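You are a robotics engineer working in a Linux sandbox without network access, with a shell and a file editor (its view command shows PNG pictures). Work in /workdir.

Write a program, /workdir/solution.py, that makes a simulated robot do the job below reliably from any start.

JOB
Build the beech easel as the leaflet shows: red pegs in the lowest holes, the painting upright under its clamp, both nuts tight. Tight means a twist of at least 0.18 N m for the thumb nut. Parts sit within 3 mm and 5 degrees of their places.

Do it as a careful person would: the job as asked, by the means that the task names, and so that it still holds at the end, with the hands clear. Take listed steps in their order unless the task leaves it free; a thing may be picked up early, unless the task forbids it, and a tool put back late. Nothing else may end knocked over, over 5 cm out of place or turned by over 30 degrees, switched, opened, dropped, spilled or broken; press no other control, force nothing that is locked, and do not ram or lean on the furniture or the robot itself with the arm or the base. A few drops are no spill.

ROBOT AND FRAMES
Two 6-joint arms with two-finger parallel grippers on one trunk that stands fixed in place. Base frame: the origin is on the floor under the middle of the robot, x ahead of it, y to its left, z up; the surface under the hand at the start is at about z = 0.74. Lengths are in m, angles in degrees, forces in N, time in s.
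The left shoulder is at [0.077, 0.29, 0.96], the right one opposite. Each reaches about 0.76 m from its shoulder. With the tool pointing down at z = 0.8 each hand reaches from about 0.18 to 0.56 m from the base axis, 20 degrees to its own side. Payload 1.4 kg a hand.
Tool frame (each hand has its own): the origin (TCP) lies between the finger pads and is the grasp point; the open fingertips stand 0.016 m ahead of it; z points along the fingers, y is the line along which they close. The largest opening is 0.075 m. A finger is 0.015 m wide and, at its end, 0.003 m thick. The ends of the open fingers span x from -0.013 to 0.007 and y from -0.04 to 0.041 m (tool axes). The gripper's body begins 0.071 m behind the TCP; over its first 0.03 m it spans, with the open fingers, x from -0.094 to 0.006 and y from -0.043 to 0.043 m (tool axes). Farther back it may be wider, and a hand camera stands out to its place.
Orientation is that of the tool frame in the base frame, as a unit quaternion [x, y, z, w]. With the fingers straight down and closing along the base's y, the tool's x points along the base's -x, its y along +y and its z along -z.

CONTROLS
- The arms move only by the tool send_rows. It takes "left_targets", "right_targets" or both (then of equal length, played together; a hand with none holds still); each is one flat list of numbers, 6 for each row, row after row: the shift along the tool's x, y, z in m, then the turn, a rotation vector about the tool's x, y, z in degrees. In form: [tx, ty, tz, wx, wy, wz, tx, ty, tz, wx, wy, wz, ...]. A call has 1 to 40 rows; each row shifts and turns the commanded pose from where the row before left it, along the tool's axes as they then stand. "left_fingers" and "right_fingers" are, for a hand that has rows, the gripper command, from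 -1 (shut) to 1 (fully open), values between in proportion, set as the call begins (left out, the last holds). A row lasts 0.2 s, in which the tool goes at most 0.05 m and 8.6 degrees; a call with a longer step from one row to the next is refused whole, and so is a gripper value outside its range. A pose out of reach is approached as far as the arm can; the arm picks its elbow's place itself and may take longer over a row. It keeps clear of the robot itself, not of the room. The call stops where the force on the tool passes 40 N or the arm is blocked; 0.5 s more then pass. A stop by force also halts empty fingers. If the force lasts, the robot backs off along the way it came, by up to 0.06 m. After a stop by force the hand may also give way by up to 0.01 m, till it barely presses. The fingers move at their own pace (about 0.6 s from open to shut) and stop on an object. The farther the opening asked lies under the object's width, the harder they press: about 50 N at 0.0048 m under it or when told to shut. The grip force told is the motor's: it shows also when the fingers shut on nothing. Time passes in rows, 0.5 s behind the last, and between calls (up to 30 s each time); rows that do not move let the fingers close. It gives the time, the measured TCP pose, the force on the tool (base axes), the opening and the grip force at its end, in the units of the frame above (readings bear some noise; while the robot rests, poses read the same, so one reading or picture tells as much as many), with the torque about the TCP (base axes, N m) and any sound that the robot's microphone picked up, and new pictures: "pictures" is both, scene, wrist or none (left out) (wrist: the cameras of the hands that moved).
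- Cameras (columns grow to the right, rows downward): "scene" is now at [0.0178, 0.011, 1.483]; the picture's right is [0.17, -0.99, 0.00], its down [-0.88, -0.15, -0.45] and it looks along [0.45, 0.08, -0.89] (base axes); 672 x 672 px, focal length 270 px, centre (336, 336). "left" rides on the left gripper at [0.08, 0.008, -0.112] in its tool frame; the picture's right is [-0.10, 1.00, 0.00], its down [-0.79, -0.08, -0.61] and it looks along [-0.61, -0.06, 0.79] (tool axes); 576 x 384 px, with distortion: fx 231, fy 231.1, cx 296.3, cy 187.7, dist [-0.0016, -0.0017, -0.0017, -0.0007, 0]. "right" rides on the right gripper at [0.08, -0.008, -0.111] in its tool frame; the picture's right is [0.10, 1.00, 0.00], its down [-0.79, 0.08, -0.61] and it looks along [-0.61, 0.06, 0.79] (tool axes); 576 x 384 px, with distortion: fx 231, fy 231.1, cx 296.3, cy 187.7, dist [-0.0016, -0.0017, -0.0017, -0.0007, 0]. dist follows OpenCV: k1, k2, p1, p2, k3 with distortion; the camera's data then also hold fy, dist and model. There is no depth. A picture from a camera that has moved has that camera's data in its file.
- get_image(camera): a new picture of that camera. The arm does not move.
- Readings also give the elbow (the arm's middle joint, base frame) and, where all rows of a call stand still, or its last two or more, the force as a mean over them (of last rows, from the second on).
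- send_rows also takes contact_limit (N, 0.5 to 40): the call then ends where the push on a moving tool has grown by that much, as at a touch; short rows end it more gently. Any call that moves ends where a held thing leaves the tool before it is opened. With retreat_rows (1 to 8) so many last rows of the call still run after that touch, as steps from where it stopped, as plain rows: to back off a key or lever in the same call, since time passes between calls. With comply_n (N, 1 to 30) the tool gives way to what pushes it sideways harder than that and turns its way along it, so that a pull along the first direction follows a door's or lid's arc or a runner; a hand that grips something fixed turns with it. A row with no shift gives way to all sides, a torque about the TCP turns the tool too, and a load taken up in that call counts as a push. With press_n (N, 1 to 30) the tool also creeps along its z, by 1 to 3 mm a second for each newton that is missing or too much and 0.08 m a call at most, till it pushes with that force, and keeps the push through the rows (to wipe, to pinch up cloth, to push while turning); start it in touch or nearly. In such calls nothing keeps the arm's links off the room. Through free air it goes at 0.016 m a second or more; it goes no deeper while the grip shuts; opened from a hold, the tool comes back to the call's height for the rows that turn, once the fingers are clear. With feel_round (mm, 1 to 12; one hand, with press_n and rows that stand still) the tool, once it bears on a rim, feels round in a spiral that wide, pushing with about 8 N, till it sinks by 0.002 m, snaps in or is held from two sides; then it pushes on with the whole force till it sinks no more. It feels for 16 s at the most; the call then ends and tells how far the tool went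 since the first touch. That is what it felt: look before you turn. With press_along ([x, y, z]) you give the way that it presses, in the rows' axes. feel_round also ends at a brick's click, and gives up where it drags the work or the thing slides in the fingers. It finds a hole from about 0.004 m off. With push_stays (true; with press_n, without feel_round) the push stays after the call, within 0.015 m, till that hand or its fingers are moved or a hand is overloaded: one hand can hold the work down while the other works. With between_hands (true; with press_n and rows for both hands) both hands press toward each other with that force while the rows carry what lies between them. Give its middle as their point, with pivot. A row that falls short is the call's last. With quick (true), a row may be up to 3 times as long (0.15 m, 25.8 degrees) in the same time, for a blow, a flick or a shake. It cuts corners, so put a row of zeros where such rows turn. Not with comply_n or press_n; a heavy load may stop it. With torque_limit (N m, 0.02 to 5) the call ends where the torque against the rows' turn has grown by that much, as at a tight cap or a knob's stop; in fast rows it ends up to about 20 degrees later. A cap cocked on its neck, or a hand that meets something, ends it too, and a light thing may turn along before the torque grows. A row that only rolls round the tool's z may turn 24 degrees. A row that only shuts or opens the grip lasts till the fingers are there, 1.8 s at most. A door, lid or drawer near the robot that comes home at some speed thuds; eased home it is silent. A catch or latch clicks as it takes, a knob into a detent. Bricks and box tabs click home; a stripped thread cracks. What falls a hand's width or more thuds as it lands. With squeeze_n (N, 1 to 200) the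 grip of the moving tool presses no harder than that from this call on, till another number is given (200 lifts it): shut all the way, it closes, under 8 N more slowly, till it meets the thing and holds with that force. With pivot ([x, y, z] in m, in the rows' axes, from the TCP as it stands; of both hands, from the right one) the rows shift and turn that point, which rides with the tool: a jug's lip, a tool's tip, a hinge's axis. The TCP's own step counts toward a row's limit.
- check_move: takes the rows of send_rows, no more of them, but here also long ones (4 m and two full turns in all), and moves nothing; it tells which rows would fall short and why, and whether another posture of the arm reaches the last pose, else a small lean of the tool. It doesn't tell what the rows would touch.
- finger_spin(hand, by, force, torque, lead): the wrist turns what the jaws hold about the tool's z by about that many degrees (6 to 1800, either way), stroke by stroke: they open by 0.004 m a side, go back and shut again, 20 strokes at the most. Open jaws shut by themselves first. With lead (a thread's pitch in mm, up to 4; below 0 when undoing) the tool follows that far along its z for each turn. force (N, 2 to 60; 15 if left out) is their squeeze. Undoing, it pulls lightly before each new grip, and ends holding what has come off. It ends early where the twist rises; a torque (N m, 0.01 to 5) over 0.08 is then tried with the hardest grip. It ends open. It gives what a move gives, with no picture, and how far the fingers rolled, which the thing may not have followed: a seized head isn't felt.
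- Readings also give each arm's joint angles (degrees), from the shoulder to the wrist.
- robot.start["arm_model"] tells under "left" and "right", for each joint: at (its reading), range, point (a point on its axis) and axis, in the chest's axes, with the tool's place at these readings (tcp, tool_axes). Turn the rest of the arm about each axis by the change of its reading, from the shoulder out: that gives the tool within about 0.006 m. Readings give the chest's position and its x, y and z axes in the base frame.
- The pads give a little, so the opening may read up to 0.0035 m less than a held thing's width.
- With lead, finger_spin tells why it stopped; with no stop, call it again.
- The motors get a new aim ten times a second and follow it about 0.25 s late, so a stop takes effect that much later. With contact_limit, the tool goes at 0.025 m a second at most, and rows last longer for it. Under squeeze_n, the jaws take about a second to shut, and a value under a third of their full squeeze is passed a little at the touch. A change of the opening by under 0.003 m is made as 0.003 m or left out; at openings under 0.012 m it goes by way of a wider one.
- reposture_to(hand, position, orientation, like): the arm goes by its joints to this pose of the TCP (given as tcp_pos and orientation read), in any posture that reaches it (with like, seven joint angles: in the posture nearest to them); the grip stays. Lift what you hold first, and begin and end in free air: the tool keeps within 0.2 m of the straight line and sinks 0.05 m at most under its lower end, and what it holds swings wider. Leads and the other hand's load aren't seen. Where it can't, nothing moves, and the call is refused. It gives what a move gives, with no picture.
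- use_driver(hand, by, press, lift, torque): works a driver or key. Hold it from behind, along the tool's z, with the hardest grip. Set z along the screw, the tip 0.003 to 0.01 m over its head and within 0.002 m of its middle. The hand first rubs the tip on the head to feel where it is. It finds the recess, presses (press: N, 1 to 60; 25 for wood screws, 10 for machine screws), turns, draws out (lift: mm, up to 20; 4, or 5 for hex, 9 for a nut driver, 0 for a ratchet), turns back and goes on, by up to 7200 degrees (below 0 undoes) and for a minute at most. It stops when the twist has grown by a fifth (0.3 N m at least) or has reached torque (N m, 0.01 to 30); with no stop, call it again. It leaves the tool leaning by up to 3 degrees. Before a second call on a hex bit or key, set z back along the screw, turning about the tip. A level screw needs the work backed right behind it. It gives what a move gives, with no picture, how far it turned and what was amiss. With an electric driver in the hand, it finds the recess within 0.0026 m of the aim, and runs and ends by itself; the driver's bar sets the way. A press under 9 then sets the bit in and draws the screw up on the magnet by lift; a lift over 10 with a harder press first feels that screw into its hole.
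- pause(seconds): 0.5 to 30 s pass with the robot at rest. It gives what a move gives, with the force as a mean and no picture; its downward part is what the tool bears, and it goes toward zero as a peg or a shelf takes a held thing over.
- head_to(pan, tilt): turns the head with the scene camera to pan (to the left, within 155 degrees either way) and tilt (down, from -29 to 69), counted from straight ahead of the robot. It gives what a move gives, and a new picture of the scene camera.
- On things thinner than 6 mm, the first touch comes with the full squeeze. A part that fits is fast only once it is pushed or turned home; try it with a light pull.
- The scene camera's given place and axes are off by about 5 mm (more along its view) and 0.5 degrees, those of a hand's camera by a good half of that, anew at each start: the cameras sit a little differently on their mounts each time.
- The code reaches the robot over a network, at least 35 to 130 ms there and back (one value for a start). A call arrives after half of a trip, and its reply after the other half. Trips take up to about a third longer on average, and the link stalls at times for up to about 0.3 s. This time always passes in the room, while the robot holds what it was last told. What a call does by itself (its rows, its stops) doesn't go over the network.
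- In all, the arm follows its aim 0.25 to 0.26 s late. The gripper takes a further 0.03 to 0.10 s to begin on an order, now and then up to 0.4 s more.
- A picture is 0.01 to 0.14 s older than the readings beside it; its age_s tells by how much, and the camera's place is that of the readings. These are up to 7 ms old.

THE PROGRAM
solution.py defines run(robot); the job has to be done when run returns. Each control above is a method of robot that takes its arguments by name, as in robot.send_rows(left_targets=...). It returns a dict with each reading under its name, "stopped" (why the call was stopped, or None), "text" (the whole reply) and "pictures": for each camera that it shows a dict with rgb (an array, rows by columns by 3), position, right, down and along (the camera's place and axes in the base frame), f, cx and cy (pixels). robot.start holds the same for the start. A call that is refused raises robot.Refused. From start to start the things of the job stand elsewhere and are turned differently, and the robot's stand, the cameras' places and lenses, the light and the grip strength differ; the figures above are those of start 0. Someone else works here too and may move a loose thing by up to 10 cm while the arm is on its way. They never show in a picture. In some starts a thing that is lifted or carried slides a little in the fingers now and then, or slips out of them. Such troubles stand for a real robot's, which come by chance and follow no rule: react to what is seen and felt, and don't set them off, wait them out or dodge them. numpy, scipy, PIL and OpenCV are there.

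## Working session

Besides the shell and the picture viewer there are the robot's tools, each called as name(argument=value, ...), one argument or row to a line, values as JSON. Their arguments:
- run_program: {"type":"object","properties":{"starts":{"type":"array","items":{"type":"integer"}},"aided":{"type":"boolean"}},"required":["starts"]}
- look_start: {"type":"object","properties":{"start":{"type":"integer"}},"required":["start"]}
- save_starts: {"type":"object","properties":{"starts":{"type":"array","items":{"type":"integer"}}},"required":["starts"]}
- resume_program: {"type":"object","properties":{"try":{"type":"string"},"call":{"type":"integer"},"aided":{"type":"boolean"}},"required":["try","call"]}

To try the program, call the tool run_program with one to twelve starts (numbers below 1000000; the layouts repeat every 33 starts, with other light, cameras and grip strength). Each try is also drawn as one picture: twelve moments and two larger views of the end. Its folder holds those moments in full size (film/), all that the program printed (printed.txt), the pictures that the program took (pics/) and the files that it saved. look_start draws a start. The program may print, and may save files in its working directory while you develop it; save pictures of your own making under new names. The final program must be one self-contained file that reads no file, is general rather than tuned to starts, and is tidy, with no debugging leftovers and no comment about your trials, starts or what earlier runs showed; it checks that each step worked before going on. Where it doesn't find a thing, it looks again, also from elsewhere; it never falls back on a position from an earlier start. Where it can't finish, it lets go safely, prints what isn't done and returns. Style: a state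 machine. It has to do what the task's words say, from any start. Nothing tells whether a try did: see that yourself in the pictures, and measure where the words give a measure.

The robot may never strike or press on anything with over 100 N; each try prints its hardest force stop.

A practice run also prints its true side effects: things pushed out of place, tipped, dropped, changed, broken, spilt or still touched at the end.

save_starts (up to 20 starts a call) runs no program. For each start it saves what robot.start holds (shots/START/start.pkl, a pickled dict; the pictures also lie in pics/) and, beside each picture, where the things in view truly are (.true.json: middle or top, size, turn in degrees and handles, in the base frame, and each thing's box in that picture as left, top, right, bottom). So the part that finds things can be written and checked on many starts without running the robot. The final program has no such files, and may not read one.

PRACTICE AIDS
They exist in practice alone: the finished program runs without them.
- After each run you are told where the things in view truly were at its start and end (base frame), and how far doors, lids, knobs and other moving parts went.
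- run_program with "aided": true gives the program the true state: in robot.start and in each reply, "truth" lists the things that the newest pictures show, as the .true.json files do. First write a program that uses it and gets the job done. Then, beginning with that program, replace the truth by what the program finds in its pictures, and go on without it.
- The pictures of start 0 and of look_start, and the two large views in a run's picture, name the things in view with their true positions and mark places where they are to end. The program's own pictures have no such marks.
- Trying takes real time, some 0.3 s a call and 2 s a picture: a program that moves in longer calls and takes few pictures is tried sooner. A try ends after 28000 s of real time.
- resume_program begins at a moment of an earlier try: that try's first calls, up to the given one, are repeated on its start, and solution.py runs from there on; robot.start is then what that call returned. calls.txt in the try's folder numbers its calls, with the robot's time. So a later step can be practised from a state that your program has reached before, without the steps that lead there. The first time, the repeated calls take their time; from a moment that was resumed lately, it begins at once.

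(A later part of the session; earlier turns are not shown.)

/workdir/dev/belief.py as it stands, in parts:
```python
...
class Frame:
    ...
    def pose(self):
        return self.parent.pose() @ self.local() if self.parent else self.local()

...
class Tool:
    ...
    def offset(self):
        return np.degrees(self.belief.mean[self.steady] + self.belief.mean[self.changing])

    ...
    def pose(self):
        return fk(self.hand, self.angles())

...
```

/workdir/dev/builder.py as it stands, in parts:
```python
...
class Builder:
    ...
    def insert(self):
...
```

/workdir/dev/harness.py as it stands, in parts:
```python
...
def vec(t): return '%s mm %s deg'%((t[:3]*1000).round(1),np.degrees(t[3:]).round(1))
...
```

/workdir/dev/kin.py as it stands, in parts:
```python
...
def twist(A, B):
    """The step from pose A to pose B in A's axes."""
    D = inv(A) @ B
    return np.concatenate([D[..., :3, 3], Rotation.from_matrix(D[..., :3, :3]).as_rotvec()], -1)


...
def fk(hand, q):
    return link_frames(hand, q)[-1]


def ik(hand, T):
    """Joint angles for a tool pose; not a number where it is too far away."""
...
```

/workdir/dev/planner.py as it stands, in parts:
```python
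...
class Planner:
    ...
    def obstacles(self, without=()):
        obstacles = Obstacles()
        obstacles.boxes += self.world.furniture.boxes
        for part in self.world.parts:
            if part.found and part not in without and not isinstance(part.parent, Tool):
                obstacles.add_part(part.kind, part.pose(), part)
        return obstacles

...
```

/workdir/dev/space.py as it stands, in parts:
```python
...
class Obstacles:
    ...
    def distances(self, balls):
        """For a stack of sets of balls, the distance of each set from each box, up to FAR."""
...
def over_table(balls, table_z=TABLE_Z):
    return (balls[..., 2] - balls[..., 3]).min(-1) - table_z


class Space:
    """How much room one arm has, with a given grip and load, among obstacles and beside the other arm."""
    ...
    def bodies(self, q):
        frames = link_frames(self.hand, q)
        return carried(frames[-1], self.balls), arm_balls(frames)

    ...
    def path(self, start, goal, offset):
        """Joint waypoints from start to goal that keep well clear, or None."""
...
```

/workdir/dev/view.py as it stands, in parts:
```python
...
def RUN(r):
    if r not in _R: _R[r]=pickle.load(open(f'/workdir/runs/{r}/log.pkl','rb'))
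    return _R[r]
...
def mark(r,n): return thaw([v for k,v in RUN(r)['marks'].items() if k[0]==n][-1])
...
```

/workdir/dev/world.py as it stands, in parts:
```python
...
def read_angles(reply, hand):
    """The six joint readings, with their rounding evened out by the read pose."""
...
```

```bash
cd /workdir/dev; cat harness.py mk.py e1.py view.py t_plan.py sm.py show.sh lay.py lib.py
```

```text
import pickle,copyreg,os,time,zlib,traceback,base64,io
np.set_printoptions(precision=2,suppress=True,linewidth=200)
def _kind(n): return KINDS[n]
class _P(pickle.Pickler):
    def persistent_id(s,o):
        if isinstance(o,Kind): return ('k',o.name)
        if isinstance(o,Proxy): return ('r',)
        if isinstance(o,dict) and 'pictures' in o: return ('n',None)
        if isinstance(o,type) and globals().get(o.__name__) is o: return ('c',o.__name__)
        if type(o).__name__=='method': return ('m',o.__name__)
    def reducer_override(s,o):
        t=type(o)
        if globals().get(t.__name__) is t and not isinstance(o,type) and t.__module__==Kind.__module__ and hasattr(o,'__dict__'):
            return object.__new__,(t,),o.__dict__
        return NotImplemented
class _U(pickle.Unpickler):
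    robot=None
    def persistent_load(s,p):
        return KINDS[p[1]] if p[0]=='k' else s.robot if p[0]=='r' else globals().get(p[1],Dev) if p[0]=='c' else p[1]
def freeze(b):
    f=io.BytesIO(); _P(f).dump(b); return zlib.compress(f.getvalue(),1)
def thaw(data,robot=None):
    u=_U(io.BytesIO(zlib.decompress(data))); u.robot=robot; b=u.load()
    if isinstance(getattr(b,'state',None),str): b.state=getattr(b,b.state,b.state)
    return b
def pack(p):
    p=dict(p); p['rgb']=cv2.imencode('.png',np.ascontiguousarray(p['rgb'][:,:,:3]))[1]; return p
def unpack(p):
    p=dict(p); p['rgb']=cv2.imdecode(p['rgb'],1); return p
class Proxy:
    def __init__(s,robot,n=0): s.r,s.n,s.start,s.Refused,s.log,s.last,s.truth=robot,n,robot.start,robot.Refused,[],robot.start,robot.start.get('truth')
    def __getattr__(s,name):
        def f(**kw):
            s.n+=1
            try: r=getattr(s.r,name)(**kw)
            except s.Refused as e:
                print('  REFUSED',name,e); raise
            if 'time_s' in r and 'left_wrist_force' in r: s.last=r
            if r.get('truth'): s.truth=r['truth']
            s.log.append((s.n,name,kw,{k:v for k,v in r.items() if k!='pictures'}))
            x=extra(r)
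            if x: print('  #%d'%s.n,x)
            return r
        return f
def extra(r):
    return ' | '.join(l for l in r['text'].split('\n') if l and not l.startswith(('stops so far','time_s','left_','right_','left joints','right joints','chest','head pan','picture','truth','taken')))[:600]
def vec(t): return '%s mm %s deg'%((t[:3]*1000).round(1),np.degrees(t[3:]).round(1))
def truth_errors(w,truth):
    out=[]
    for p in w.parts:
        c=[t for t in truth if NAME.get(t['name'])==p.kind.name]
        if p.found and c:
            t=min(c,key=lambda t:norm(p.middle()-t['centre'])); d=(p.middle()-t['centre'])*1000
            out.append((p,d,t))
    return out
class Dev(Builder):
    STOP=None; TROUBLES=99; MAXCALLS=900; MAXTIME=1200
    def run(self):
        R=self.arms.robot; n0,t0=R.n,time.time(); self.marks={}; LOOKS.clear(); marks={}
        try:
            while self.state:
                m=self.move
                print('#%d %.0fs %s %s'%(R.n,R.last['time_s'],self.state.__name__,'' if m is None or self.state.__name__=='choose' else '%s %s seat %s'%(m.part.kind.name,m.hand,m.seat)))
                marks[R.n,self.state.__name__]=freeze(self)
                if self.STOP and self.STOP(): break
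                if R.n-n0>self.MAXCALLS or time.time()-t0>self.MAXTIME or len(marks)>900: print('CAP'); break
                self.step()
                if self.troubles>self.TROUBLES: break
        except Exception: traceback.print_exc(file=__import__('sys').stdout)
        try: self.verdict()
        except Exception: traceback.print_exc(file=__import__('sys').stdout)
        pickle.dump(dict(marks=marks,log=R.log,looks=LOOKS),open('log.pkl','wb'))
    def look(self,reply,camera,*a,**k):
        R=self.arms.robot
        if KEEP: LOOKS.append((R.n,camera,freeze(self),pack(reply['pictures'][camera]),reply.get('truth')))
        pic=super().look(reply,camera,*a,**k); m=self.move; s=LAST[0]
        e=''
        if m and reply.get('truth'):
            E={p:d for p,d,t in truth_errors(self.world,reply['truth'])}; w=self.world
            if m.part in E and w.sill in E and w.sill.seat is not None and m.part is not w.sill: e='err %s sill %s'%(((E[m.part]-E[w.sill])@w.sill.pose()[:3,:3]).round(1),E[w.sill].round(0))
        print('  %s#%d'%('look' if not m or camera==m.hand else 'eye2',R.n),' '.join('%s:%.2f'%(p.kind.name[:4],v) for p,v in s.items() if v<0.4 or m and p is m.part),e)
        return pic
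    def tell(self,r,late):
        h=self.move.hand; t=r[h+'_wrist_torque'][2]
        if not late or t>0.12: print('   turn #%d h=%.1f turned %.0f late %d T %.2f F %s'%(self.arms.robot.n,self.height(),self.move.turned,late,t,r[h+'_wrist_force']))
    def verdict(self):
        R=self.arms.robot; T=R.get_image(camera='scene').get('truth')
        if not T: return
        S=[t for t in T if t['name']=='easel sill']
        if not S or self.world.sill.seat is None: return
        yaw=S[0]['yaw']; yaw+=180*(math.cos(math.radians(yaw-heading(self.world.sill.pose()[:3,0])))<0)
        E=at(np.array(S[0]['centre'])*[1,1,0]+UP*TABLE_Z)@rz(yaw); out=[]
        for t in T:
            k=KINDS.get(NAME.get(t['name']))
            if k is None or k.name=='sill': continue
            d=min((apply(inv(E),t['centre'])-apply(s,k.shape.middle) for s in k.seats),key=norm)*1000
            if norm(d)<40: out.append('%s %s%s'%(k.name[:4],','.join('%.0f'%v for v in d).replace('-0','0'),' t%d'%t['tilt'] if 1<t.get('tilt',0)<40 else ''))
        print('VERDICT',' | '.join(out))
    def note(self,easel,corner,step):
        m=self.move; R=self.arms.robot; t=np.degrees(Rotation.from_matrix((inv(easel)@m.part.pose()@inv(m.target))[:3,:3]).as_rotvec())
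        f=lambda v:' '.join('%.1f'%x for x in v).replace('.0','')
        print('   #%d r%d'%(R.n,m.tried[-1]),(f(step.offset)+' / '+f(step.tilt)) if step else 'SEEN h=%.1f'%self.height(),' at',f(self.offset(easel,corner)),'/',f(t),' F',' '.join('%.0f'%x for x in easel[:3,:3].T@R.last[m.hand+'_wrist_force']))
_settle=Arms.settle
def settle(self,hand,pose,tolerance,point=None,*a,**k):
    t=self.world.tools[hand]; p=pose[:3,3] if point is None else point; out=[]; f=self.follow
    def err(): return (tolerance@twist(SAME,inv(at(p))@pose@inv(t.pose())@at(p)))
    out.append(err()); n=self.robot.n
    def g(*a,**kk): r=f(*a,**kk); out.append(err()); return r
    self.follow=g
    try: r=_settle(self,hand,pose,tolerance,point,*a,**k)
    finally: del self.follow
    if point is None: print('  settle',' '.join('%.1f'%norm(e) for e in out),out[-1].round(1))
    return r
Arms.settle=settle
LOOKS=[]; KEEP=True
_wl=World.look
def wlook(self,picture,camera):
    s=_wl(self,picture,camera); LAST[:]=[s]; return s
World.look=wlook; LAST=[{}]
_find=Finder.find
def find(self,picture,camera,overturned):
    lost=self.lost(); r=_find(self,picture,camera,overturned)
    print('  find',camera,' '.join('%s%s'%(p.kind.name[:4],':%.2f%s'%(p.quality,'' if len(lost)>6 else '@%s up%s'%(p.middle()[:2],np.array(upward_axis(p.pose()),int))) if p.found else ':LOST') for p in lost))
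    return r
Finder.find=find
RESUME=None
def launch(robot,cls):
    if RESUME:
        n,data=RESUME; b=thaw(base64.b64decode(data),Proxy(robot,n)); b.__class__=cls; b.state=getattr(b,b.state.__name__)
        b.troubles=0; b.__dict__.setdefault('route',[])
        if not hasattr(b,'finder'):
            b.finder=Finder(b.world); b.world.table=np.minimum(np.minimum(MAP[...,0]-0.245,0.7-MAP[...,0]),0.56-np.abs(MAP[...,1]))
        for k,v in getattr(cls,'NEW',{}).items(): b.__dict__.setdefault(k,v)
    else: b=cls(Proxy(robot))
    b.run()
"""mk.py EXP [run call state]: builds solution.py from the modules, the harness and an experiment file."""
import sys,pickle,base64
MODS='head kin shapes parts eye belief space world finder grasps routes planner arms builder'.split()
import os
src=''.join(open(f'/workdir/dev/{m}.py').read() for m in MODS if os.path.exists(f'/workdir/dev/{m}.py'))
if sys.argv[1]!='final':
    src+=open('/workdir/dev/dbg.py').read()+open('/workdir/dev/harness.py').read()+open(f'/workdir/dev/{sys.argv[1]}.py').read()
    if len(sys.argv)>2:
        marks=pickle.load(open(f'/workdir/runs/{sys.argv[2]}/log.pkl','rb'))['marks']
        keys=[k for k in marks if k[0]==int(sys.argv[3]) and (len(sys.argv)<5 or k[1]==sys.argv[4])]
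        print(keys[0]); src+='\nRESUME=(%d,%r)\n'%(keys[0][0],base64.b64encode(marks[keys[0]]))
open('/workdir/solution.py','w').write(src)
class E(Dev):
    TROUBLES=2; MAXTIME=3300; MAXCALLS=1400
def run(robot): launch(robot,E)
import os; os.environ['MODS']=' '.join(m for m in 'head kin shapes parts eye belief space world finder grasps routes planner arms builder dbg harness'.split() if os.path.exists(f'/workdir/dev/{m}.py'))
from lib import *
from crop import sheet
import sys
_R={}
def RUN(r):
    if r not in _R: _R[r]=pickle.load(open(f'/workdir/runs/{r}/log.pkl','rb'))
    return _R[r]
def looked(r,n,k=0):
    n,cam,st,pic,truth=[l for l in RUN(r)['looks'] if l[0]==n][k]
    return thaw(st),cam,unpack(pic),truth
def mark(r,n): return thaw([v for k,v in RUN(r)['marks'].items() if k[0]==n][-1])
def show(r,n,z=2,box=None,k=0,raw=False):
    b,cam,pic,truth=looked(r,n,k); w=b.world; P=Picture(pic)
    if raw:
        x0,y0,x1,y1=box or (0,0,P.width,P.height)
        return cv2.resize((255*(P.rgb[y0:y1,x0:x1,::-1]/255)**0.8).astype(np.uint8),None,fx=z,fy=z,interpolation=cv2.INTER_CUBIC)
    w.look(P,cam); w.belief.covariance=w.belief.covariance*1e-6; f=w.fit(P,cam,[p for p in w.parts if p.found]); return overlay(f,z,box)
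if __name__=='__main__':
    r=sys.argv[1]; raw='raw' in sys.argv; ns=[int(a) for a in sys.argv[2:] if a.isdigit()]
    zoom='zoom' in sys.argv
    sheet([show(r,n,*( (3,(180,60,420,260)) if zoom else (1.4 if len(ns)>1 else 2,None)),raw=raw) for n in ns],min(len(ns),2))
import os; os.environ['MODS']='head kin shapes parts eye belief space world grasps planner dbg'
from lib import *
import time,sys,lay,pickle
os.chdir('/workdir')
TAB=pickle.load(open('dev/tables.pkl','rb'))
def setup(s):
    st=pickle.load(open(f'shots/{s}/start.pkl','rb'))
    w=World(st); truth=lay.things(s); from_truth(w,truth)
    x0,x1,y0,y1=TAB[s]
    w.table=np.array([[x0,y0],[x0+0.68,y1]])
    lf=[t for t in truth if t['name']=='leaflet']
    c,yaw=(lf[0]['centre'],lf[0]['yaw']) if lf else ([max(x0+0.55,0.72),-0.06,0],-90)
    w.furniture.add(shift(c[0],c[1],TABLE_Z)@rz(yaw),np.array([[[-0.21,0.21],[-0.097,0.097],[0,0.09]],[[-0.21,0.21],[-0.045,0.097],[0.09,0.18]],[[-0.21,0.21],[0.007,0.097],[0.18,0.265]]]),'leaflet')
    return w
def dry(s,verbose=False):
    w=setup(s); P=Planner(w); t=time.time()
    for p in w.parts:
        if not p.found: p.lay(shift(0.3,-0.55)@resting(p.kind,upward_axis(p.kind.rest)),on_table(1,1))
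    ok=P.choose_site(); ts=time.time()-t
    if not ok: print(s,'NO SITE'); return
    log=[]
    for kind in KINDS.values():
        while P.open_seats(kind):
            t=time.time(); m=P.next_move(kind); dt=time.time()-t
            if m is None: log.append('FAIL %s'%kind.name); 
            if m is None or len(log)>30:
                p=next(p for p in w.parts if p.kind is kind and p.loose()); seat=P.open_seats(kind)[0]
                log[-1]+=str(p.middle()[:2].round(2))
                p.fix(None,P.site@kind.seats[seat],on_table(1,1)); p.seat=seat; continue
            if m.seat is None: m.part.lay(m.target,on_table(1,1)); log.append('(%s %s)'%(m.part.kind.name[:4],m.hand[0]))
            else:
                m.part.fix(None,P.easel()@m.target,on_table(1,1)); m.part.seat=m.seat; log.append('%s %s'%(kind.name[:4],m.hand[0]))
                if kind.name=='sill': w.sill.fix(None,P.site,on_table(1,1))
            if dt>3: log[-1]+='[%.0fs]'%dt
    print(s,'site',P.site[:2,3].round(2),heading(P.site[:3,1]).round(),'%.0fs'%ts,len(log),', '.join(log),flush=True)
if __name__=='__main__':
    for s in map(int,sys.argv[1:]): dry(s)
"""sm.py RUN...: one entry per move."""
import sys,re
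for r in sys.argv[1:]:
    out=[]; cur=None
    for l in open(f'/workdir/runs/{r}/printed.txt'):
        m=re.match(r'#(\d+) (\d+)s (\w+) ?(.*)',l)
        if m:
            n,t,st,rest=m.groups()
            if st=='approach':
                k=rest.split(); out.append('\n#%s %ss %s %s%s'%(n,t,k[0][:5],k[-3][0],'' if k[-1]=='None' else ' >'+k[-1]))
            elif st in('search','recover','survey','withdraw','inspect','settle_site') or st not in 'choose take lay release offer look_on align insert slide seat screw regrip tight'.split(): out.append(' [%s#%s]'%(st,n))
            elif st in('insert','slide','seat','screw'): out.append({'insert':' i','slide':'.','seat':'S','screw':'~'}[st])
        elif re.match(r'Trouble|VERDICT|Trace|\w+Error|CAP|Not done|Done',l) or 'heard' in l: out.append(' {'+l.strip()[:400 if l.startswith('VERD') else 90]+'}')
        elif l.startswith('  find') and len(l)<150: out.append(' ('+l.strip()[5:]+')')
    lines=''.join(out).split('\n'); s=''
    for i,l in enumerate(lines[:70]): s+=('\n' if '>' in lines[i-1] or len(lines[i-1])>40 else ' | ')+l
    print('==',r,s)
#!/bin/bash
# show.sh RUN FROM [N]
awk -v n=$2 '{ if (!f && match($0,/^#[0-9]+/) && substr($0,2,RLENGTH-1)+0>=n) f=1 } f' /workdir/runs/$1/printed.txt | grep -v -E "^#.*(choose|take|release|approach|align|insert| seat .* seat)" | sed -e 's/ pain:0\.[0-9]*//' | cut -c1-170 | head -${3:-100}
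import json,sys,glob,numpy as np,cv2
def things(s):
    seen={}
    for c in ['scene','left','right']:
        d=json.load(open(f'shots/{s}/pics/000_{c}.true.json'))
        for t in d['things']:
            seen[(t['name'],tuple(t['centre']))]=t
    return list(seen.values())
if __name__=='__main__':
    tiles=[]
    for s in range(33):
        im=np.full((300,480,3),255,np.uint8)
        def P(x,y): return (int(240-y*380),int(330-x*380))
        for sh in (0.3,-0.3):
            cv2.circle(im,P(0.06,sh),3,(0,0,0),-1)
            cv2.circle(im,P(0.06,sh),int(0.5*380),(200,200,200),1)
        for t in things(s):
            c=np.array(t['centre'][:2]);sz=t['size'];a=np.radians(t['yaw'])
            sx,sy=sz[0],sz[1]
            if t['tilt']==90: sx,sy=sz[0],sz[2]
            ex=np.array([np.cos(a),np.sin(a)]);ey=np.array([-ex[1],ex[0]])
            pts=[P(*(c+ex*sx/2*i+ey*sy/2*j)) for i,j in((1,1),(1,-1),(-1,-1),(-1,1))]
            col={'ledge peg':(0,0,255),'thumb nut':(0,0,0),'small canvas painting':(0,160,0),'easel foot':(255,0,0),'easel sill':(255,0,255),'canvas clamp':(0,0,120)}.get(t['name'],(0,130,200))
            cv2.polylines(im,[np.array(pts)],True,col,1)
            cv2.line(im,P(*c),P(*(c+ex*0.03)),(0,0,255))
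            cv2.putText(im,t['name'].split()[0][:1]+t['name'].split()[-1][:3],P(*c),0,0.35,(0,0,0))
        cv2.putText(im,str(s)+' n=%d'%len(things(s)),(5,15),0,0.5,(0,0,0))
        cv2.rectangle(im,(0,0),(479,299),(0,0,0))
        tiles.append(im)
    tiles+= [tiles[0]*0]*3
    for k in range(3):
        cv2.imwrite(f'/tmp/lay{k}.png',np.vstack([np.hstack(tiles[k*12+i*3:k*12+i*3+3]) for i in range(4)]))
import os
os.environ['OPENBLAS_NUM_THREADS']='1'
import os
for _f in os.environ.get('MODS','head kin shapes eye').split():
    exec(compile(open(f'/workdir/dev/{_f}.py').read(),f'/workdir/dev/{_f}.py','exec'))
np.set_printoptions(precision=3,suppress=True,linewidth=170)
```

```bash
cd /workdir; python3 dev/sm.py 038_start1 038_start3 038_start4 038_start5 | cut -c1-420 | head -90; ls runs/038_start1 | head; cat dev/dbg.py dev/crop.py
```

```text
== 038_start1 
 [survey#0] (scene dipp:LOST) [search#5] (left dipp:0.86@[0.19 0.05] up[0 0 1]) [settle_site#8]
#8 34s foot l | #25 96s ledge r | #35 124s clamp r | #45 148s cup r | #56 176s sill l >0
#72 226s foot r >1 i i.S
#112 319s foot l | #123 356s foot r >0 i i.S
#163 456s dippe l (left dipp:LOST) [search#164] (scene dipp:0.91@[0.19 0.05] up[ 0  0 -1])
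#166 474s dippe r | #180 530s dippe l | #190 557s dippe l | #200 578s dippe l | #210 599s dippe l | #220 620s dippe l | #230 641s dippe l | #240 662s dippe l | #250 683s dippe l | #260 704s dippe l | #270 724s dippe l | #280 745s dippe l | #290 766s dippe l | #300 787s dippe l | #310 808s dippe l | #320 829s dippe l | #330 850s dippe l | #341 873s dippe l | #353 897s dippe l | #363 918s dippe l | #373 939s dippe l | 
== 038_start3 
 [survey#0] [settle_site#5] | #5 13s ledge r | #16 54s nut r | #29 91s nut l | #44 135s sill r >0
#59 177s foot l >1 i i.S
#94 265s foot r >0 i i.S
#134 360s dippe l >0 i i i {Trouble: the left arm cannot reach there.} [recover#184]
#189 486s uprig l | #200 527s uprig r >0 i [withdraw#227] i.S
#248 647s uprig l | #261 688s uprig r >1 {Trouble: the right arm stopped: stopped in row 5 (right hand): the held thing left the too} [recover#267] [search#269] (scene upri:0.97@[0.4  0.07] up[ 0 -1  0])
#271 716s uprig r >1 i.S
#303 808s peg l | #315 842s peg r | #326 872s peg r | #337 892s peg r | #347 911s peg r | #357 930s peg r | #367 949s peg r | #378 970s peg r | #392 996s peg r | #402 1015s peg r | #412 1034s peg r | #423 1056s peg r | #433 1075s peg r | #444 1096s peg r | #454 1115s peg r | #465 1136s peg r | #477 1158s peg r | #490 1182s peg r | #501 1203s peg r | #512 1224s peg r | #523 1244s peg r | #537 1270s peg r | #548 1291s 
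== 038_start4 
 [survey#0] (scene cup:LOST) [search#5] (left cup:LOST) (right cup:LOST) (left cup:LOST) (right cup:LOST) (left cup:LOST) (right cup:LOST) (left cup:LOST) (right cup:LOST) (left cup:LOST) (right cup:LOST) (left cup:LOST) (right cup:LOST) (left cup:LOST) (right cup:LOST) (left cup:LOST) (right cup:LOST) {Trouble: the cup is not to be seen.} [recover#36] [search#36] (left cup:LOST) (right cup:LOST) (left cup:LOST) (rig
#54 285s foot r | #66 322s dippe r | #77 359s clamp r | #87 386s cup r {Trouble: the cup is not between the fingers.} [recover#91] [search#94] (scene cup:0.89@[ 0.3 -0.3] up[0 0 1])
#96 411s cup r | #106 436s sill r >0
#118 470s foot r >0 i i.S
#157 571s foot l >1 i i.S
#197 665s dippe r >0 i i i.S
#254 795s uprig r | #266 832s uprig r >1 i.S
#299 930s uprig r {Trouble: the upright is not between the fingers.} {VERDICT foot 0,1,0 | foot 0,0,0 | dipp 0,0,0 t2 | upri 0,0,-1}
== 038_start5 
 [survey#0] [settle_site#5] | #5 13s dippe l | #17 60s nut r | #27 83s sill r >0
#37 111s foot r >0 i i.S
#78 215s foot r | #89 250s foot l >1 i i.S
#131 357s dippe r >0 i i i i i i {Trouble: reposture_to was refused: it found no way there; nothing moved.} [recover#225] {Trouble: reposture_to was refused: it found no way there; nothing moved.} [recover#226] {Trouble: reposture_to was refused: it found no way there; nothing moved.} {VERDICT foot 1,0,0 | foot 1,0,0 | dipp 3,-6,13}
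calls.txt
film
film.png
log.pkl
pics
printed.txt
solution.py
NAME={'easel sill':'sill','easel foot':'foot','dipper rail':'dipper rail','dipper cup':'cup','easel upright':'upright','ledge peg':'peg','easel ledge':'ledge','small canvas painting':'painting','canvas clamp':'clamp','head rail':'head rail','thumb nut':'nut'}
def true_poses(truth):
    out=[]
    for t in truth:
        if t['name'] in NAME:
            k=KINDS[NAME[t['name']]]; R=rz(t['yaw'])@k.rest
            out.append((k,at(np.array(t['centre'])-R[:3,:3]@k.shape.middle)@R))
    return out
def from_truth(world,truth,noise=0):
    rng=np.random.default_rng(1)
    for k,T in true_poses(truth):
        p=next(p for p in world.parts if p.kind is k and not p.found)
        if noise: T=shift(*rng.normal(0,noise*MM,2))@about(T[:3,3],rz(rng.normal(0,noise/2)))@T
        p.lay(T,on_table(max(noise,0.5),max(noise/2,0.5) if k.name not in('nut','cup') else 0.01))
def overlay(fit,z=2,box=None):
    pic,E=fit.picture,fit.final
    x0,y0,x1,y1=box or (0,0,pic.width,pic.height)
    im=cv2.resize((255*(pic.rgb[y0:y1,x0:x1,::-1]/255)**0.8).astype(np.uint8),None,fx=z,fy=z,interpolation=cv2.INTER_CUBIC)
    t,s=E.match(np.zeros(len(E.pixel)),1.0)
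    for p,w in zip(E.pixel-[x0,y0],s):
        cv2.circle(im,tuple((((p+0.5)*z-0.5)*16).astype(int)),14,(0,255,0) if w>0.3 else (0,0,255),-1,cv2.LINE_AA,4)
    return im
import pickle,numpy as np,cv2
_L={}
def L(run):
    if run not in _L: _L[run]=pickle.load(open(f'/workdir/runs/{run}/log.pkl','rb'))
    return _L[run]
def C(run,i,x,y,w=120,h=90,z=4):
    im=cv2.copyMakeBorder(L(run)[i]['pic']['rgb'][:,:,::-1],100,100,100,100,cv2.BORDER_CONSTANT)
    c=im[y-h//2+100:y+h//2+100,x-w//2+100:x+w//2+100]
    c=(255*(c/255.)**0.7).astype(np.uint8)
    return cv2.resize(c,None,fx=z,fy=z,interpolation=cv2.INTER_CUBIC)
def sheet(t,n=3,f='/tmp/a.png'):
    t=list(t)
    while len(t)%n: t.append(t[0]*0)
    cv2.imwrite(f,np.vstack([np.hstack(t[i:i+n]) for i in range(0,len(t),n)]))
```

```bash
cd /workdir; python3 dev/lay.py; ls shots | wc -l; ls shots | sort -n | tr '\n' ' '; python3 -c "
import pickle; print(pickle.load(open('dev/tables.pkl','rb')))"
```

```text
33
0 1 2 3 4 5 6 7 8 9 10 11 12 13 14 15 16 17 18 19 20 21 22 23 24 25 26 27 28 29 30 31 32 {0: (np.float64(0.24499999999999988), np.float64(0.7249999999999998), np.float64(-0.5899999999999997), np.float64(0.619150000000001)), 1: (np.float64(0.18499999999999994), np.float64(0.8249999999999996), np.float64(-0.89), np.float64(0.6700000000000014)), 2: (np.float64(0.34499999999999986), np.float64(1.0449999999999995), np.float64(-0.6799999999999998), np.float64(0.5750000000000014)), 3: (np.float64(0.18999999999999995), np.float64(0.8649999999999997), np.float64(-0.5599999999999997), np.float64(0.6800000000000014)), 4: (np.float64(0.23499999999999993), np.float64(0.9199999999999996), np.float64(-0.6549999999999998), np.float64(0.5550000000000014)), 5: (np.float64(0.19499999999999995), np.float64(0.8899999999999997), np.float64(-0.5649999999999997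), np.float64(0.6200000000000013)), 6: (np.float64(0.22999999999999993), np.float64(0.9149999999999996), np.float64(-0.6699999999999998), np.float64(0.5650000000000012)), 7: (np.float64(0.22999999999999993), np.float64(0.9099999999999996), np.float64(-0.7099999999999999), np.float64(0.5550000000000014)), 8: (np.float64(0.18999999999999995), np.float64(0.774545000000007), np.float64(-0.6349999999999998), np.float64(0.6100000000000013)), 9: (np.float64(0.19499999999999995), np.float64(0.8949999999999996), np.float64(-0.7099999999999999), np.float64(0.4750000000000013)), 10: (np.float64(0.24499999999999988), np.float64(0.9349999999999996), np.float64(-0.6499999999999998), np.float64(0.5100000000000012)), 11: (np.float64(0.17499999999999993), np.float64(0.6549999999999997), np.float64(-0.6699999999999998), np.float64(0.5050000000000011)), 12: (np.float64(0.18499999999999994), np.float64(0.8819300000000018), np.float64(-0.6999999999999998), np.float64(0.5650000000000012)), 13: (np.float64(0.2549999999999999), np.float64(0.9549999999999996), np.float64(-0.6999999999999998), np.float64(0.5700000000000013)), 14: (np.float64(0.23499999999999993), np.float64(0.9199999999999996), np.float64(-0.5844499999999997), np.float64(0.6400000000000013)), 15: (np.float64(0.18999999999999995), np.float64(0.8649999999999997), np.float64(-0.7499999999999999), np.float64(0.5050000000000011)), 16: (np.float64(0.18999999999999995), np.float64(0.7499999999999997), np.float64(-0.6649999999999998), np.float64(0.5150000000000013)), 17: (np.float64(0.28999999999999987), np.float64(0.9749999999999995), np.float64(-0.6549999999999998), np.float64(0.6150000000000014)), 18: (np.float64(0.1999999999999999), np.float64(0.8949999999999996), np.float64(-0.7049999999999998), np.float64(0.5100000000000012)), 19: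 (np.float64(0.2949999999999999), np.float64(0.9999999999999996), np.float64(-0.6399999999999998), np.float64(0.5700000000000013)), 20: (np.float64(0.18999999999999995), np.float64(0.8799999999999997), np.float64(-0.6449999999999998), np.float64(0.5600000000000013)), 21: (np.float64(0.23499999999999993), np.float64(0.9099999999999996), np.float64(-0.6399999999999998), np.float64(0.6300000000000013)), 22: (np.float64(0.1999999999999999), np.float64(0.8399999999999996), np.float64(-0.6649999999999998), np.float64(0.5750000000000014)), 23: (np.float64(0.28499999999999986), np.float64(0.9849999999999995), np.float64(-0.6349999999999998), np.float64(0.6550000000000015)), 24: (np.float64(0.23999999999999988), np.float64(0.9199999999999996), np.float64(-0.6499999999999998), np.float64(0.6150000000000014)), 25: (np.float64(0.2949999999999999), np.float64(0.9899999999999995), np.float64(-0.7499999999999999), np.float64(0.5300000000000012)), 26: (np.float64(0.28499999999999986), np.float64(0.9799999999999995), np.float64(-0.6099999999999998), np.float64(0.6700000000000014)), 27: (np.float64(0.24499999999999988), np.float64(0.9349999999999996), np.float64(-0.6649999999999998), np.float64(0.6250000000000012)), 28: (np.float64(0.24499999999999988), np.float64(0.7837500000000088), np.float64(-0.7049999999999998), np.float64(0.4900000000000012)), 29: (np.float64(0.24499999999999988), np.float64(0.9599999999999996), np.float64(-0.6799999999999998), np.float64(0.5350000000000014)), 30: (np.float64(0.23999999999999988), np.float64(0.9399999999999996), np.float64(-0.7849999999999999), np.float64(0.5100000000000012)), 31: (np.float64(0.22999999999999993), np.float64(0.9249999999999996), np.float64(-0.6649999999999998), np.float64(0.5950000000000014)), 32: (np.float64(0.23499999999999993), np.float64(0.7899999999999997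), np.float64(-0.6249999999999998), np.float64(0.5550000000000014))}
```

View /tmp/lay0.png

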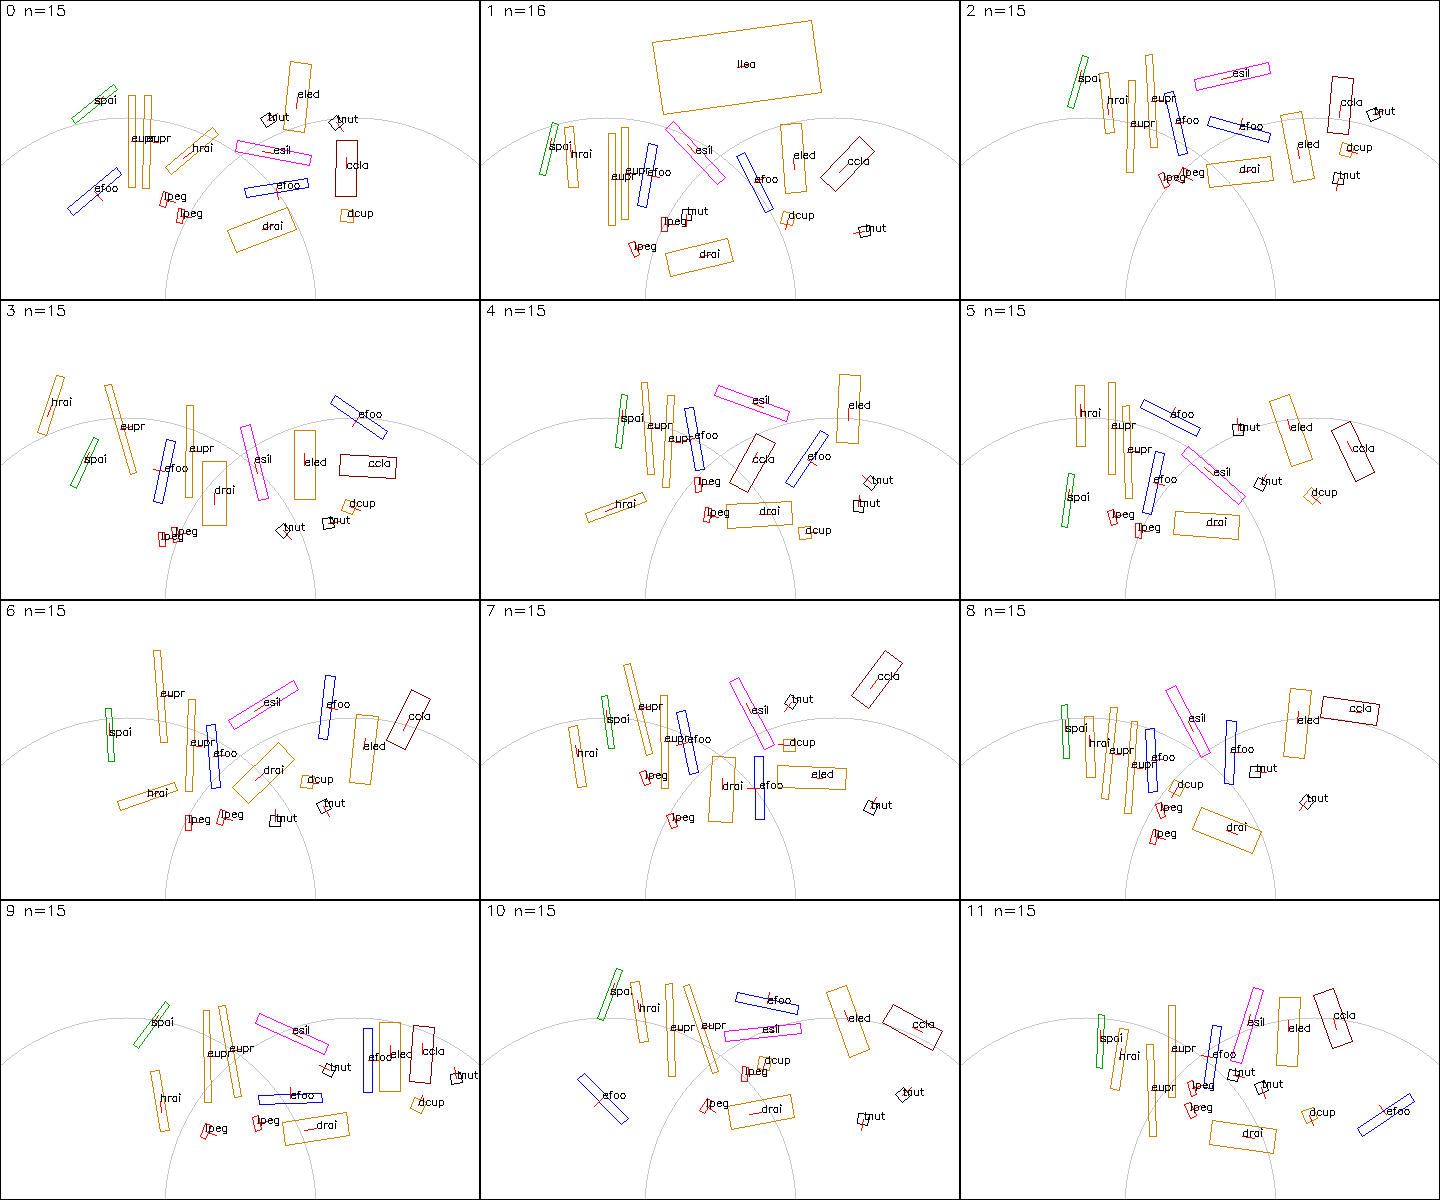

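View /workdir/runs/038_start4/film.png

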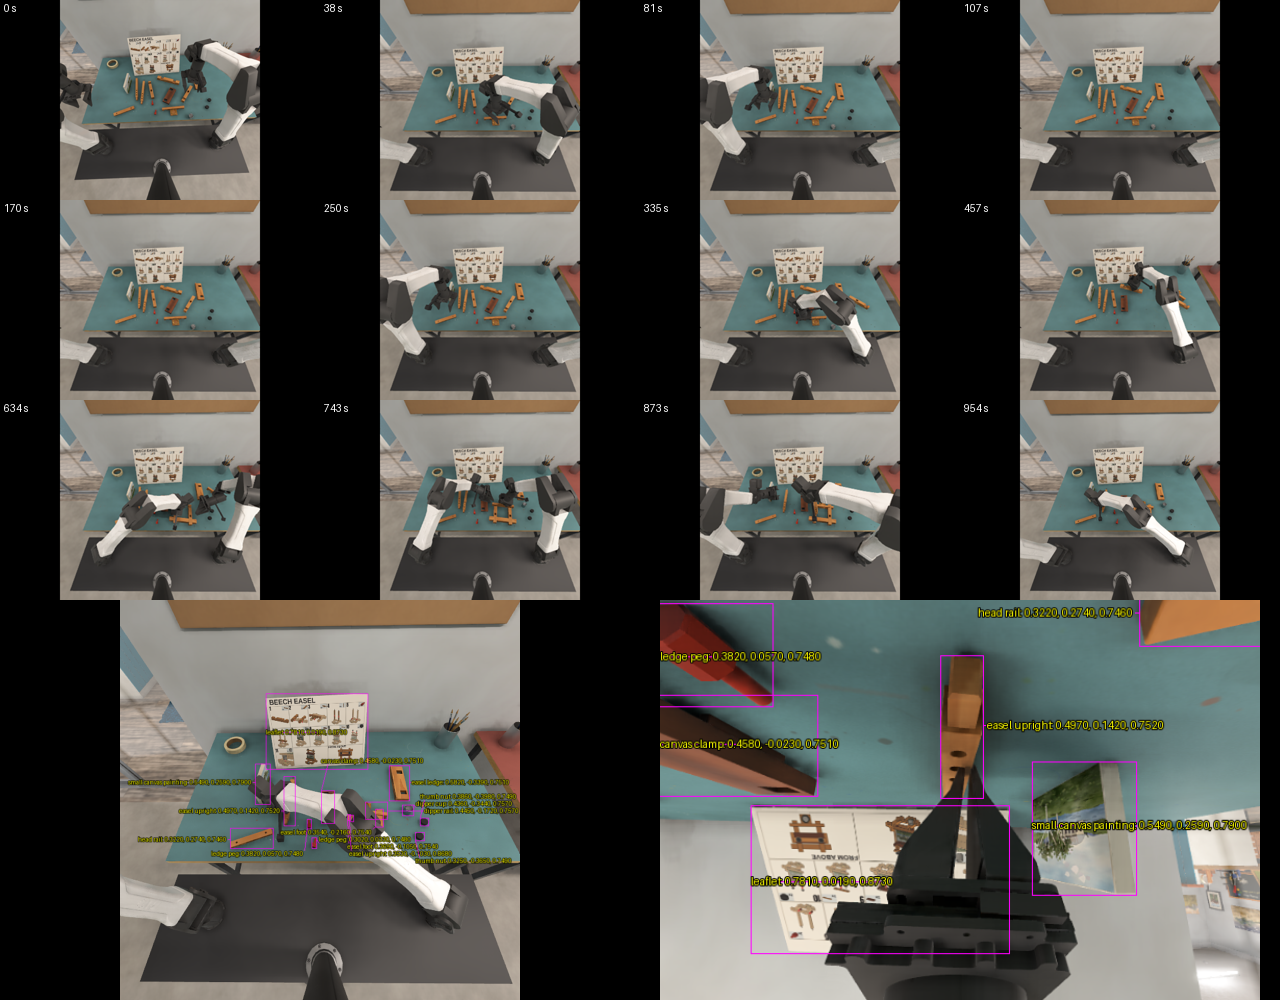

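```bash
cd /workdir/dev; sed -n '/^#299/,$p' ../runs/038_start4/printed.txt | cut -c1-200; cat > /tmp/q.py <<'E'
import sys; sys.path.insert(0,'/workdir/dev')
from view import *
r,a,b=sys.argv[1],int(sys.argv[2]),int(sys.argv[3]); h=sys.argv[4]
for n,name,kw,rep in RUN(r)['log']:
    if a<=n<=b and h+'_tcp_pos' in rep: print(n,name,len(kw.get(h+'_targets',[]))//6,np.array(rep[h+'_tcp_pos']),np.array(rep[h+'_joint angles'])[[0,1,3,4,5,6]],rep[h+'_wrist_force'],rep[h+'_opening'],rep['stopped'])
E
cp /tmp/q.py q.py; python3 q.py 038_start4 299 312 right
```

```text
#299 930s approach upright right seat None
  look#300 upri:0.94 err [-0.9 -6.  -0. ] sill [-15.  -4.   0.]
  look#301 upri:0.92 pain:0.35 err [-0.9 -6.  -0. ] sill [-15.  -4.   0.]
#301 938s take upright right seat None
  settle 20.9 18.2 18.8 18.4 18.4 [ 10.9 -10.7   9.8   1.7   1.7  -1.2]
Trouble: the upright is not between the fingers.
VERDICT foot 0,1,0 | foot 0,0,0 | dipp 0,0,0 t2 | upri 0,0,-1
299 send_rows 0 [ 0.311 -0.083  0.956] [ 58.8  -8.5 129.8  25.  138.7  51.7] [-0.1, -1.0, -0.5] 0.0322 None
300 send_rows 23 [0.398 0.154 0.845] [ 58.6  57.6  52.7  46.4 120.   55.1] [0.0, -0.7, -0.2] 0.0322 None
301 send_rows 6 [0.402 0.158 0.795] [ 58.3  62.6  54.7  39.6 119.4  54.4] [0.6, 1.9, 0.5] 0.0322 None
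302 send_rows 8 [0.428 0.168 0.792] [ 56.7  66.   50.   36.2 119.   52.1] [0.5, 2.8, 5.6] 0.0322 None
303 send_rows 10 [0.429 0.169 0.788] [ 57.   64.9  54.   31.6 120.3  52.1] [-0.8, 2.1, 4.3] 0.0351 None
304 send_rows 12 [0.43  0.17  0.788] [ 56.8  66.6  50.1  35.1 119.8  52.5] [2.8, 5.8, 5.9] 0.0351 None
305 send_rows 12 [0.43  0.169 0.788] [ 56.8  66.1  51.3  34.2 119.8  52.3] [-0.3, 2.2, 5.0] 0.0351 None
306 send_rows 12 [0.429 0.17  0.788] [ 56.8  66.1  51.3  34.2 119.8  52.4] [-1.8, -0.5, 4.6] 0.0351 None
307 send_rows 2 [0.429 0.167 0.787] [ 56.8  66.1  51.2  34.8 120.1  52.3] [0.0, 2.2, 2.7] 0.0036 None
```

```bash
cd /workdir/dev; python3 view.py 038_start4 300 301
```

```text
(no output)
```

View /tmp/a.png

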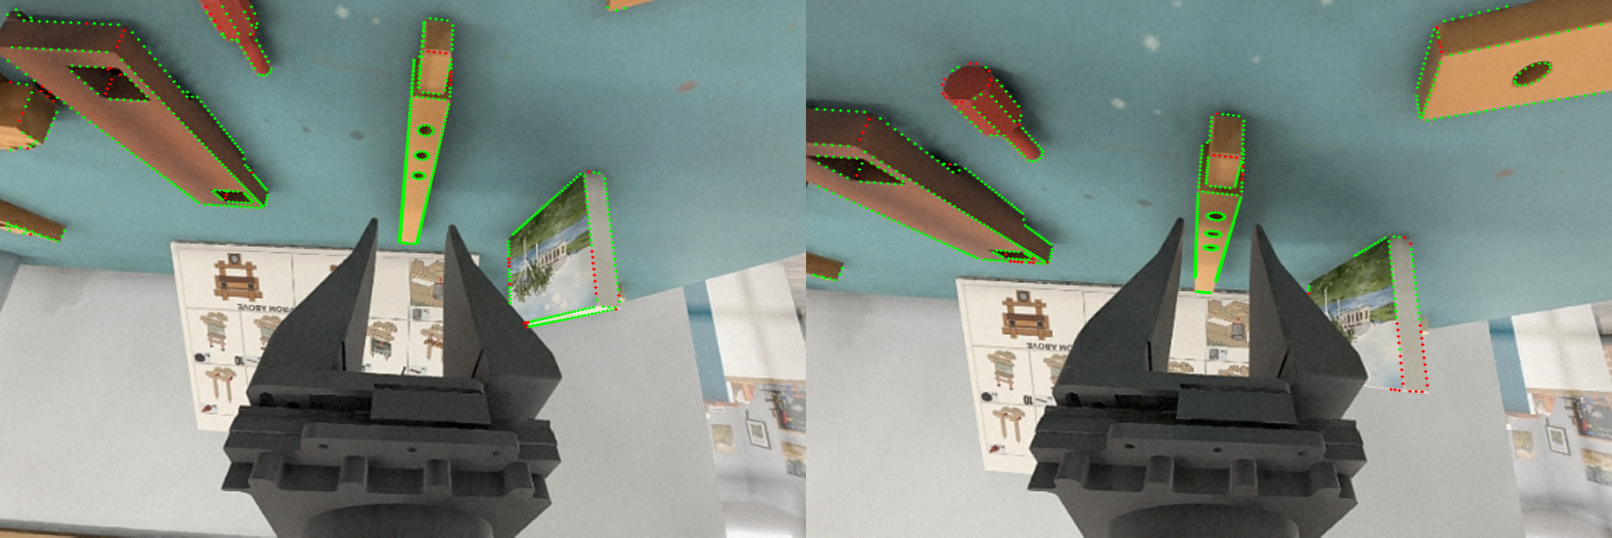

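```bash
cd /workdir/dev; cat > /tmp/t.py <<'E'
import sys; sys.path.insert(0,'/workdir/dev')
from view import *
b=mark('038_start4',301); m=b.move; w=b.world; t=w.tools['right']
grip=m.part.pose()@m.grasp.poses
print('grip',grip[:3,3],'z',grip[:3,2],'x',grip[:3,0]); print('now',t.pose()[:3,3],t.readings,t.offset())
print('want readings',ik('right',grip)-t.offset())
print(m.grasp)
for n,name,kw,rep in RUN('038_start4')['log']:
    if 301<=n<=306:
        q=read_angles(rep,'right')+t.offset(); print(n,vec(twist(grip,fk('right',q))))
        sp=Space('right',0.032,b.planner.obstacles()); hand,arm=sp.bodies(q[None])
        for nm,balls in(('hand',hand),('arm',arm)):
            d=sp.obstacles.distances(balls)[0]; k=np.argsort(d)[:3]
            print('   ',nm,[(getattr(getattr(sp.obstacles.boxes[i][-1],'kind',None),'name','furn'),round(d[i]*1000,1)) for i in k],over_table(balls))
E
python3 /tmp/t.py; ls ../runs/038_start4/film ../runs/038_start4/pics | head -30
```

```text
grip [0.42  0.134 0.76 ] z [ 0.573 -0.039 -0.819] x [-0.817  0.058 -0.574]
now [0.398 0.137 0.786] [ 58.352  62.59   54.681  39.576 119.408  54.39 ] [-0.724  0.431  0.203  4.54   0.656  2.165]
want readings [ 56.262  67.008  52.385  35.812 118.995  52.187]
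Grasps(poses=array([[ 0.   , -1.   , -0.   , -0.   ],
       [ 0.574, -0.   ,  0.819, -0.008],
       [-0.819,  0.   ,  0.574,  0.033],
       [ 0.   ,  0.   ,  0.   ,  1.   ]]), width=np.float64(0.018000000000000002), overlap=np.float64(0.02563626636399058), cost=np.float64(1.136079012345679))
301 [  2.9   1.5 -34.2] mm [ 0.2  0.5 -0.3] deg
    hand [('upright', np.float64(7.4)), ('upright', np.float64(18.7)), ('furn', np.float64(50.0))] [0.029]
    arm [('furn', np.float64(50.0)), ('furn', np.float64(50.0)), ('furn', np.float64(50.0))] [0.184]
302 [-15.3  14.1 -15.6] mm [-2.3 -1.5  1. ] deg
    hand [('upright', np.float64(-0.7)), ('upright', np.float64(33.8)), ('furn', np.float64(50.0))] [0.023]
    arm [('furn', np.float64(50.0)), ('furn', np.float64(50.0)), ('furn', np.float64(50.0))] [0.182]
303 [-13.9  15.2 -11.5] mm [-2.9 -3.4  1.7] deg
    hand [('upright', np.float64(-5.0)), ('upright', np.float64(31.3)), ('furn', np.float64(50.0))] [0.019]
    arm [('furn', np.float64(50.0)), ('furn', np.float64(50.0)), ('furn', np.float64(50.0))] [0.177]
304 [-14.4  15.8 -11.3] mm [-2.3 -2.3  1.6] deg
    hand [('upright', np.float64(-4.7)), ('upright', np.float64(32.0)), ('furn', np.float64(50.0))] [0.019]
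    arm [('furn', np.float64(50.0)), ('furn', np.float64(50.0)), ('furn', np.float64(50.0))] [0.177]
305 [-14.1  15.3 -11.3] mm [-2.5 -2.5  1.5] deg
    hand [('upright', np.float64(-5.0)), ('upright', np.float64(31.7)), ('furn', np.float64(50.0))] [0.019]
    arm [('furn', np.float64(50.0)), ('furn', np.float64(50.0)), ('furn', np.float64(50.0))] [0.177]
306 [-13.8  15.4 -11.3] mm [-2.5 -2.4  1.6] deg
    hand [('upright', np.float64(-5.1)), ('upright', np.float64(31.4)), ('furn', np.float64(50.0))] [0.019]
    arm [('furn', np.float64(50.0)), ('furn', np.float64(50.0)), ('furn', np.float64(50.0))] [0.177]
../runs/038_start4/film:
00_0s.png
01_38s.png
02_81s.png
03_107s.png
04_170s.png
05_250s.png
06_335s.png
07_457s.png
08_634s.png
09_743s.png
10_873s.png
11_954s.png

../runs/038_start4/pics:
000_left.json
000_left.png
000_right.json
000_right.png
000_scene.json
000_scene.png
007_scene.json
007_scene.png
008_left.json
008_left.png
012_right.json
012_right.png
016_left.json
016_left.png
020_right.json
```

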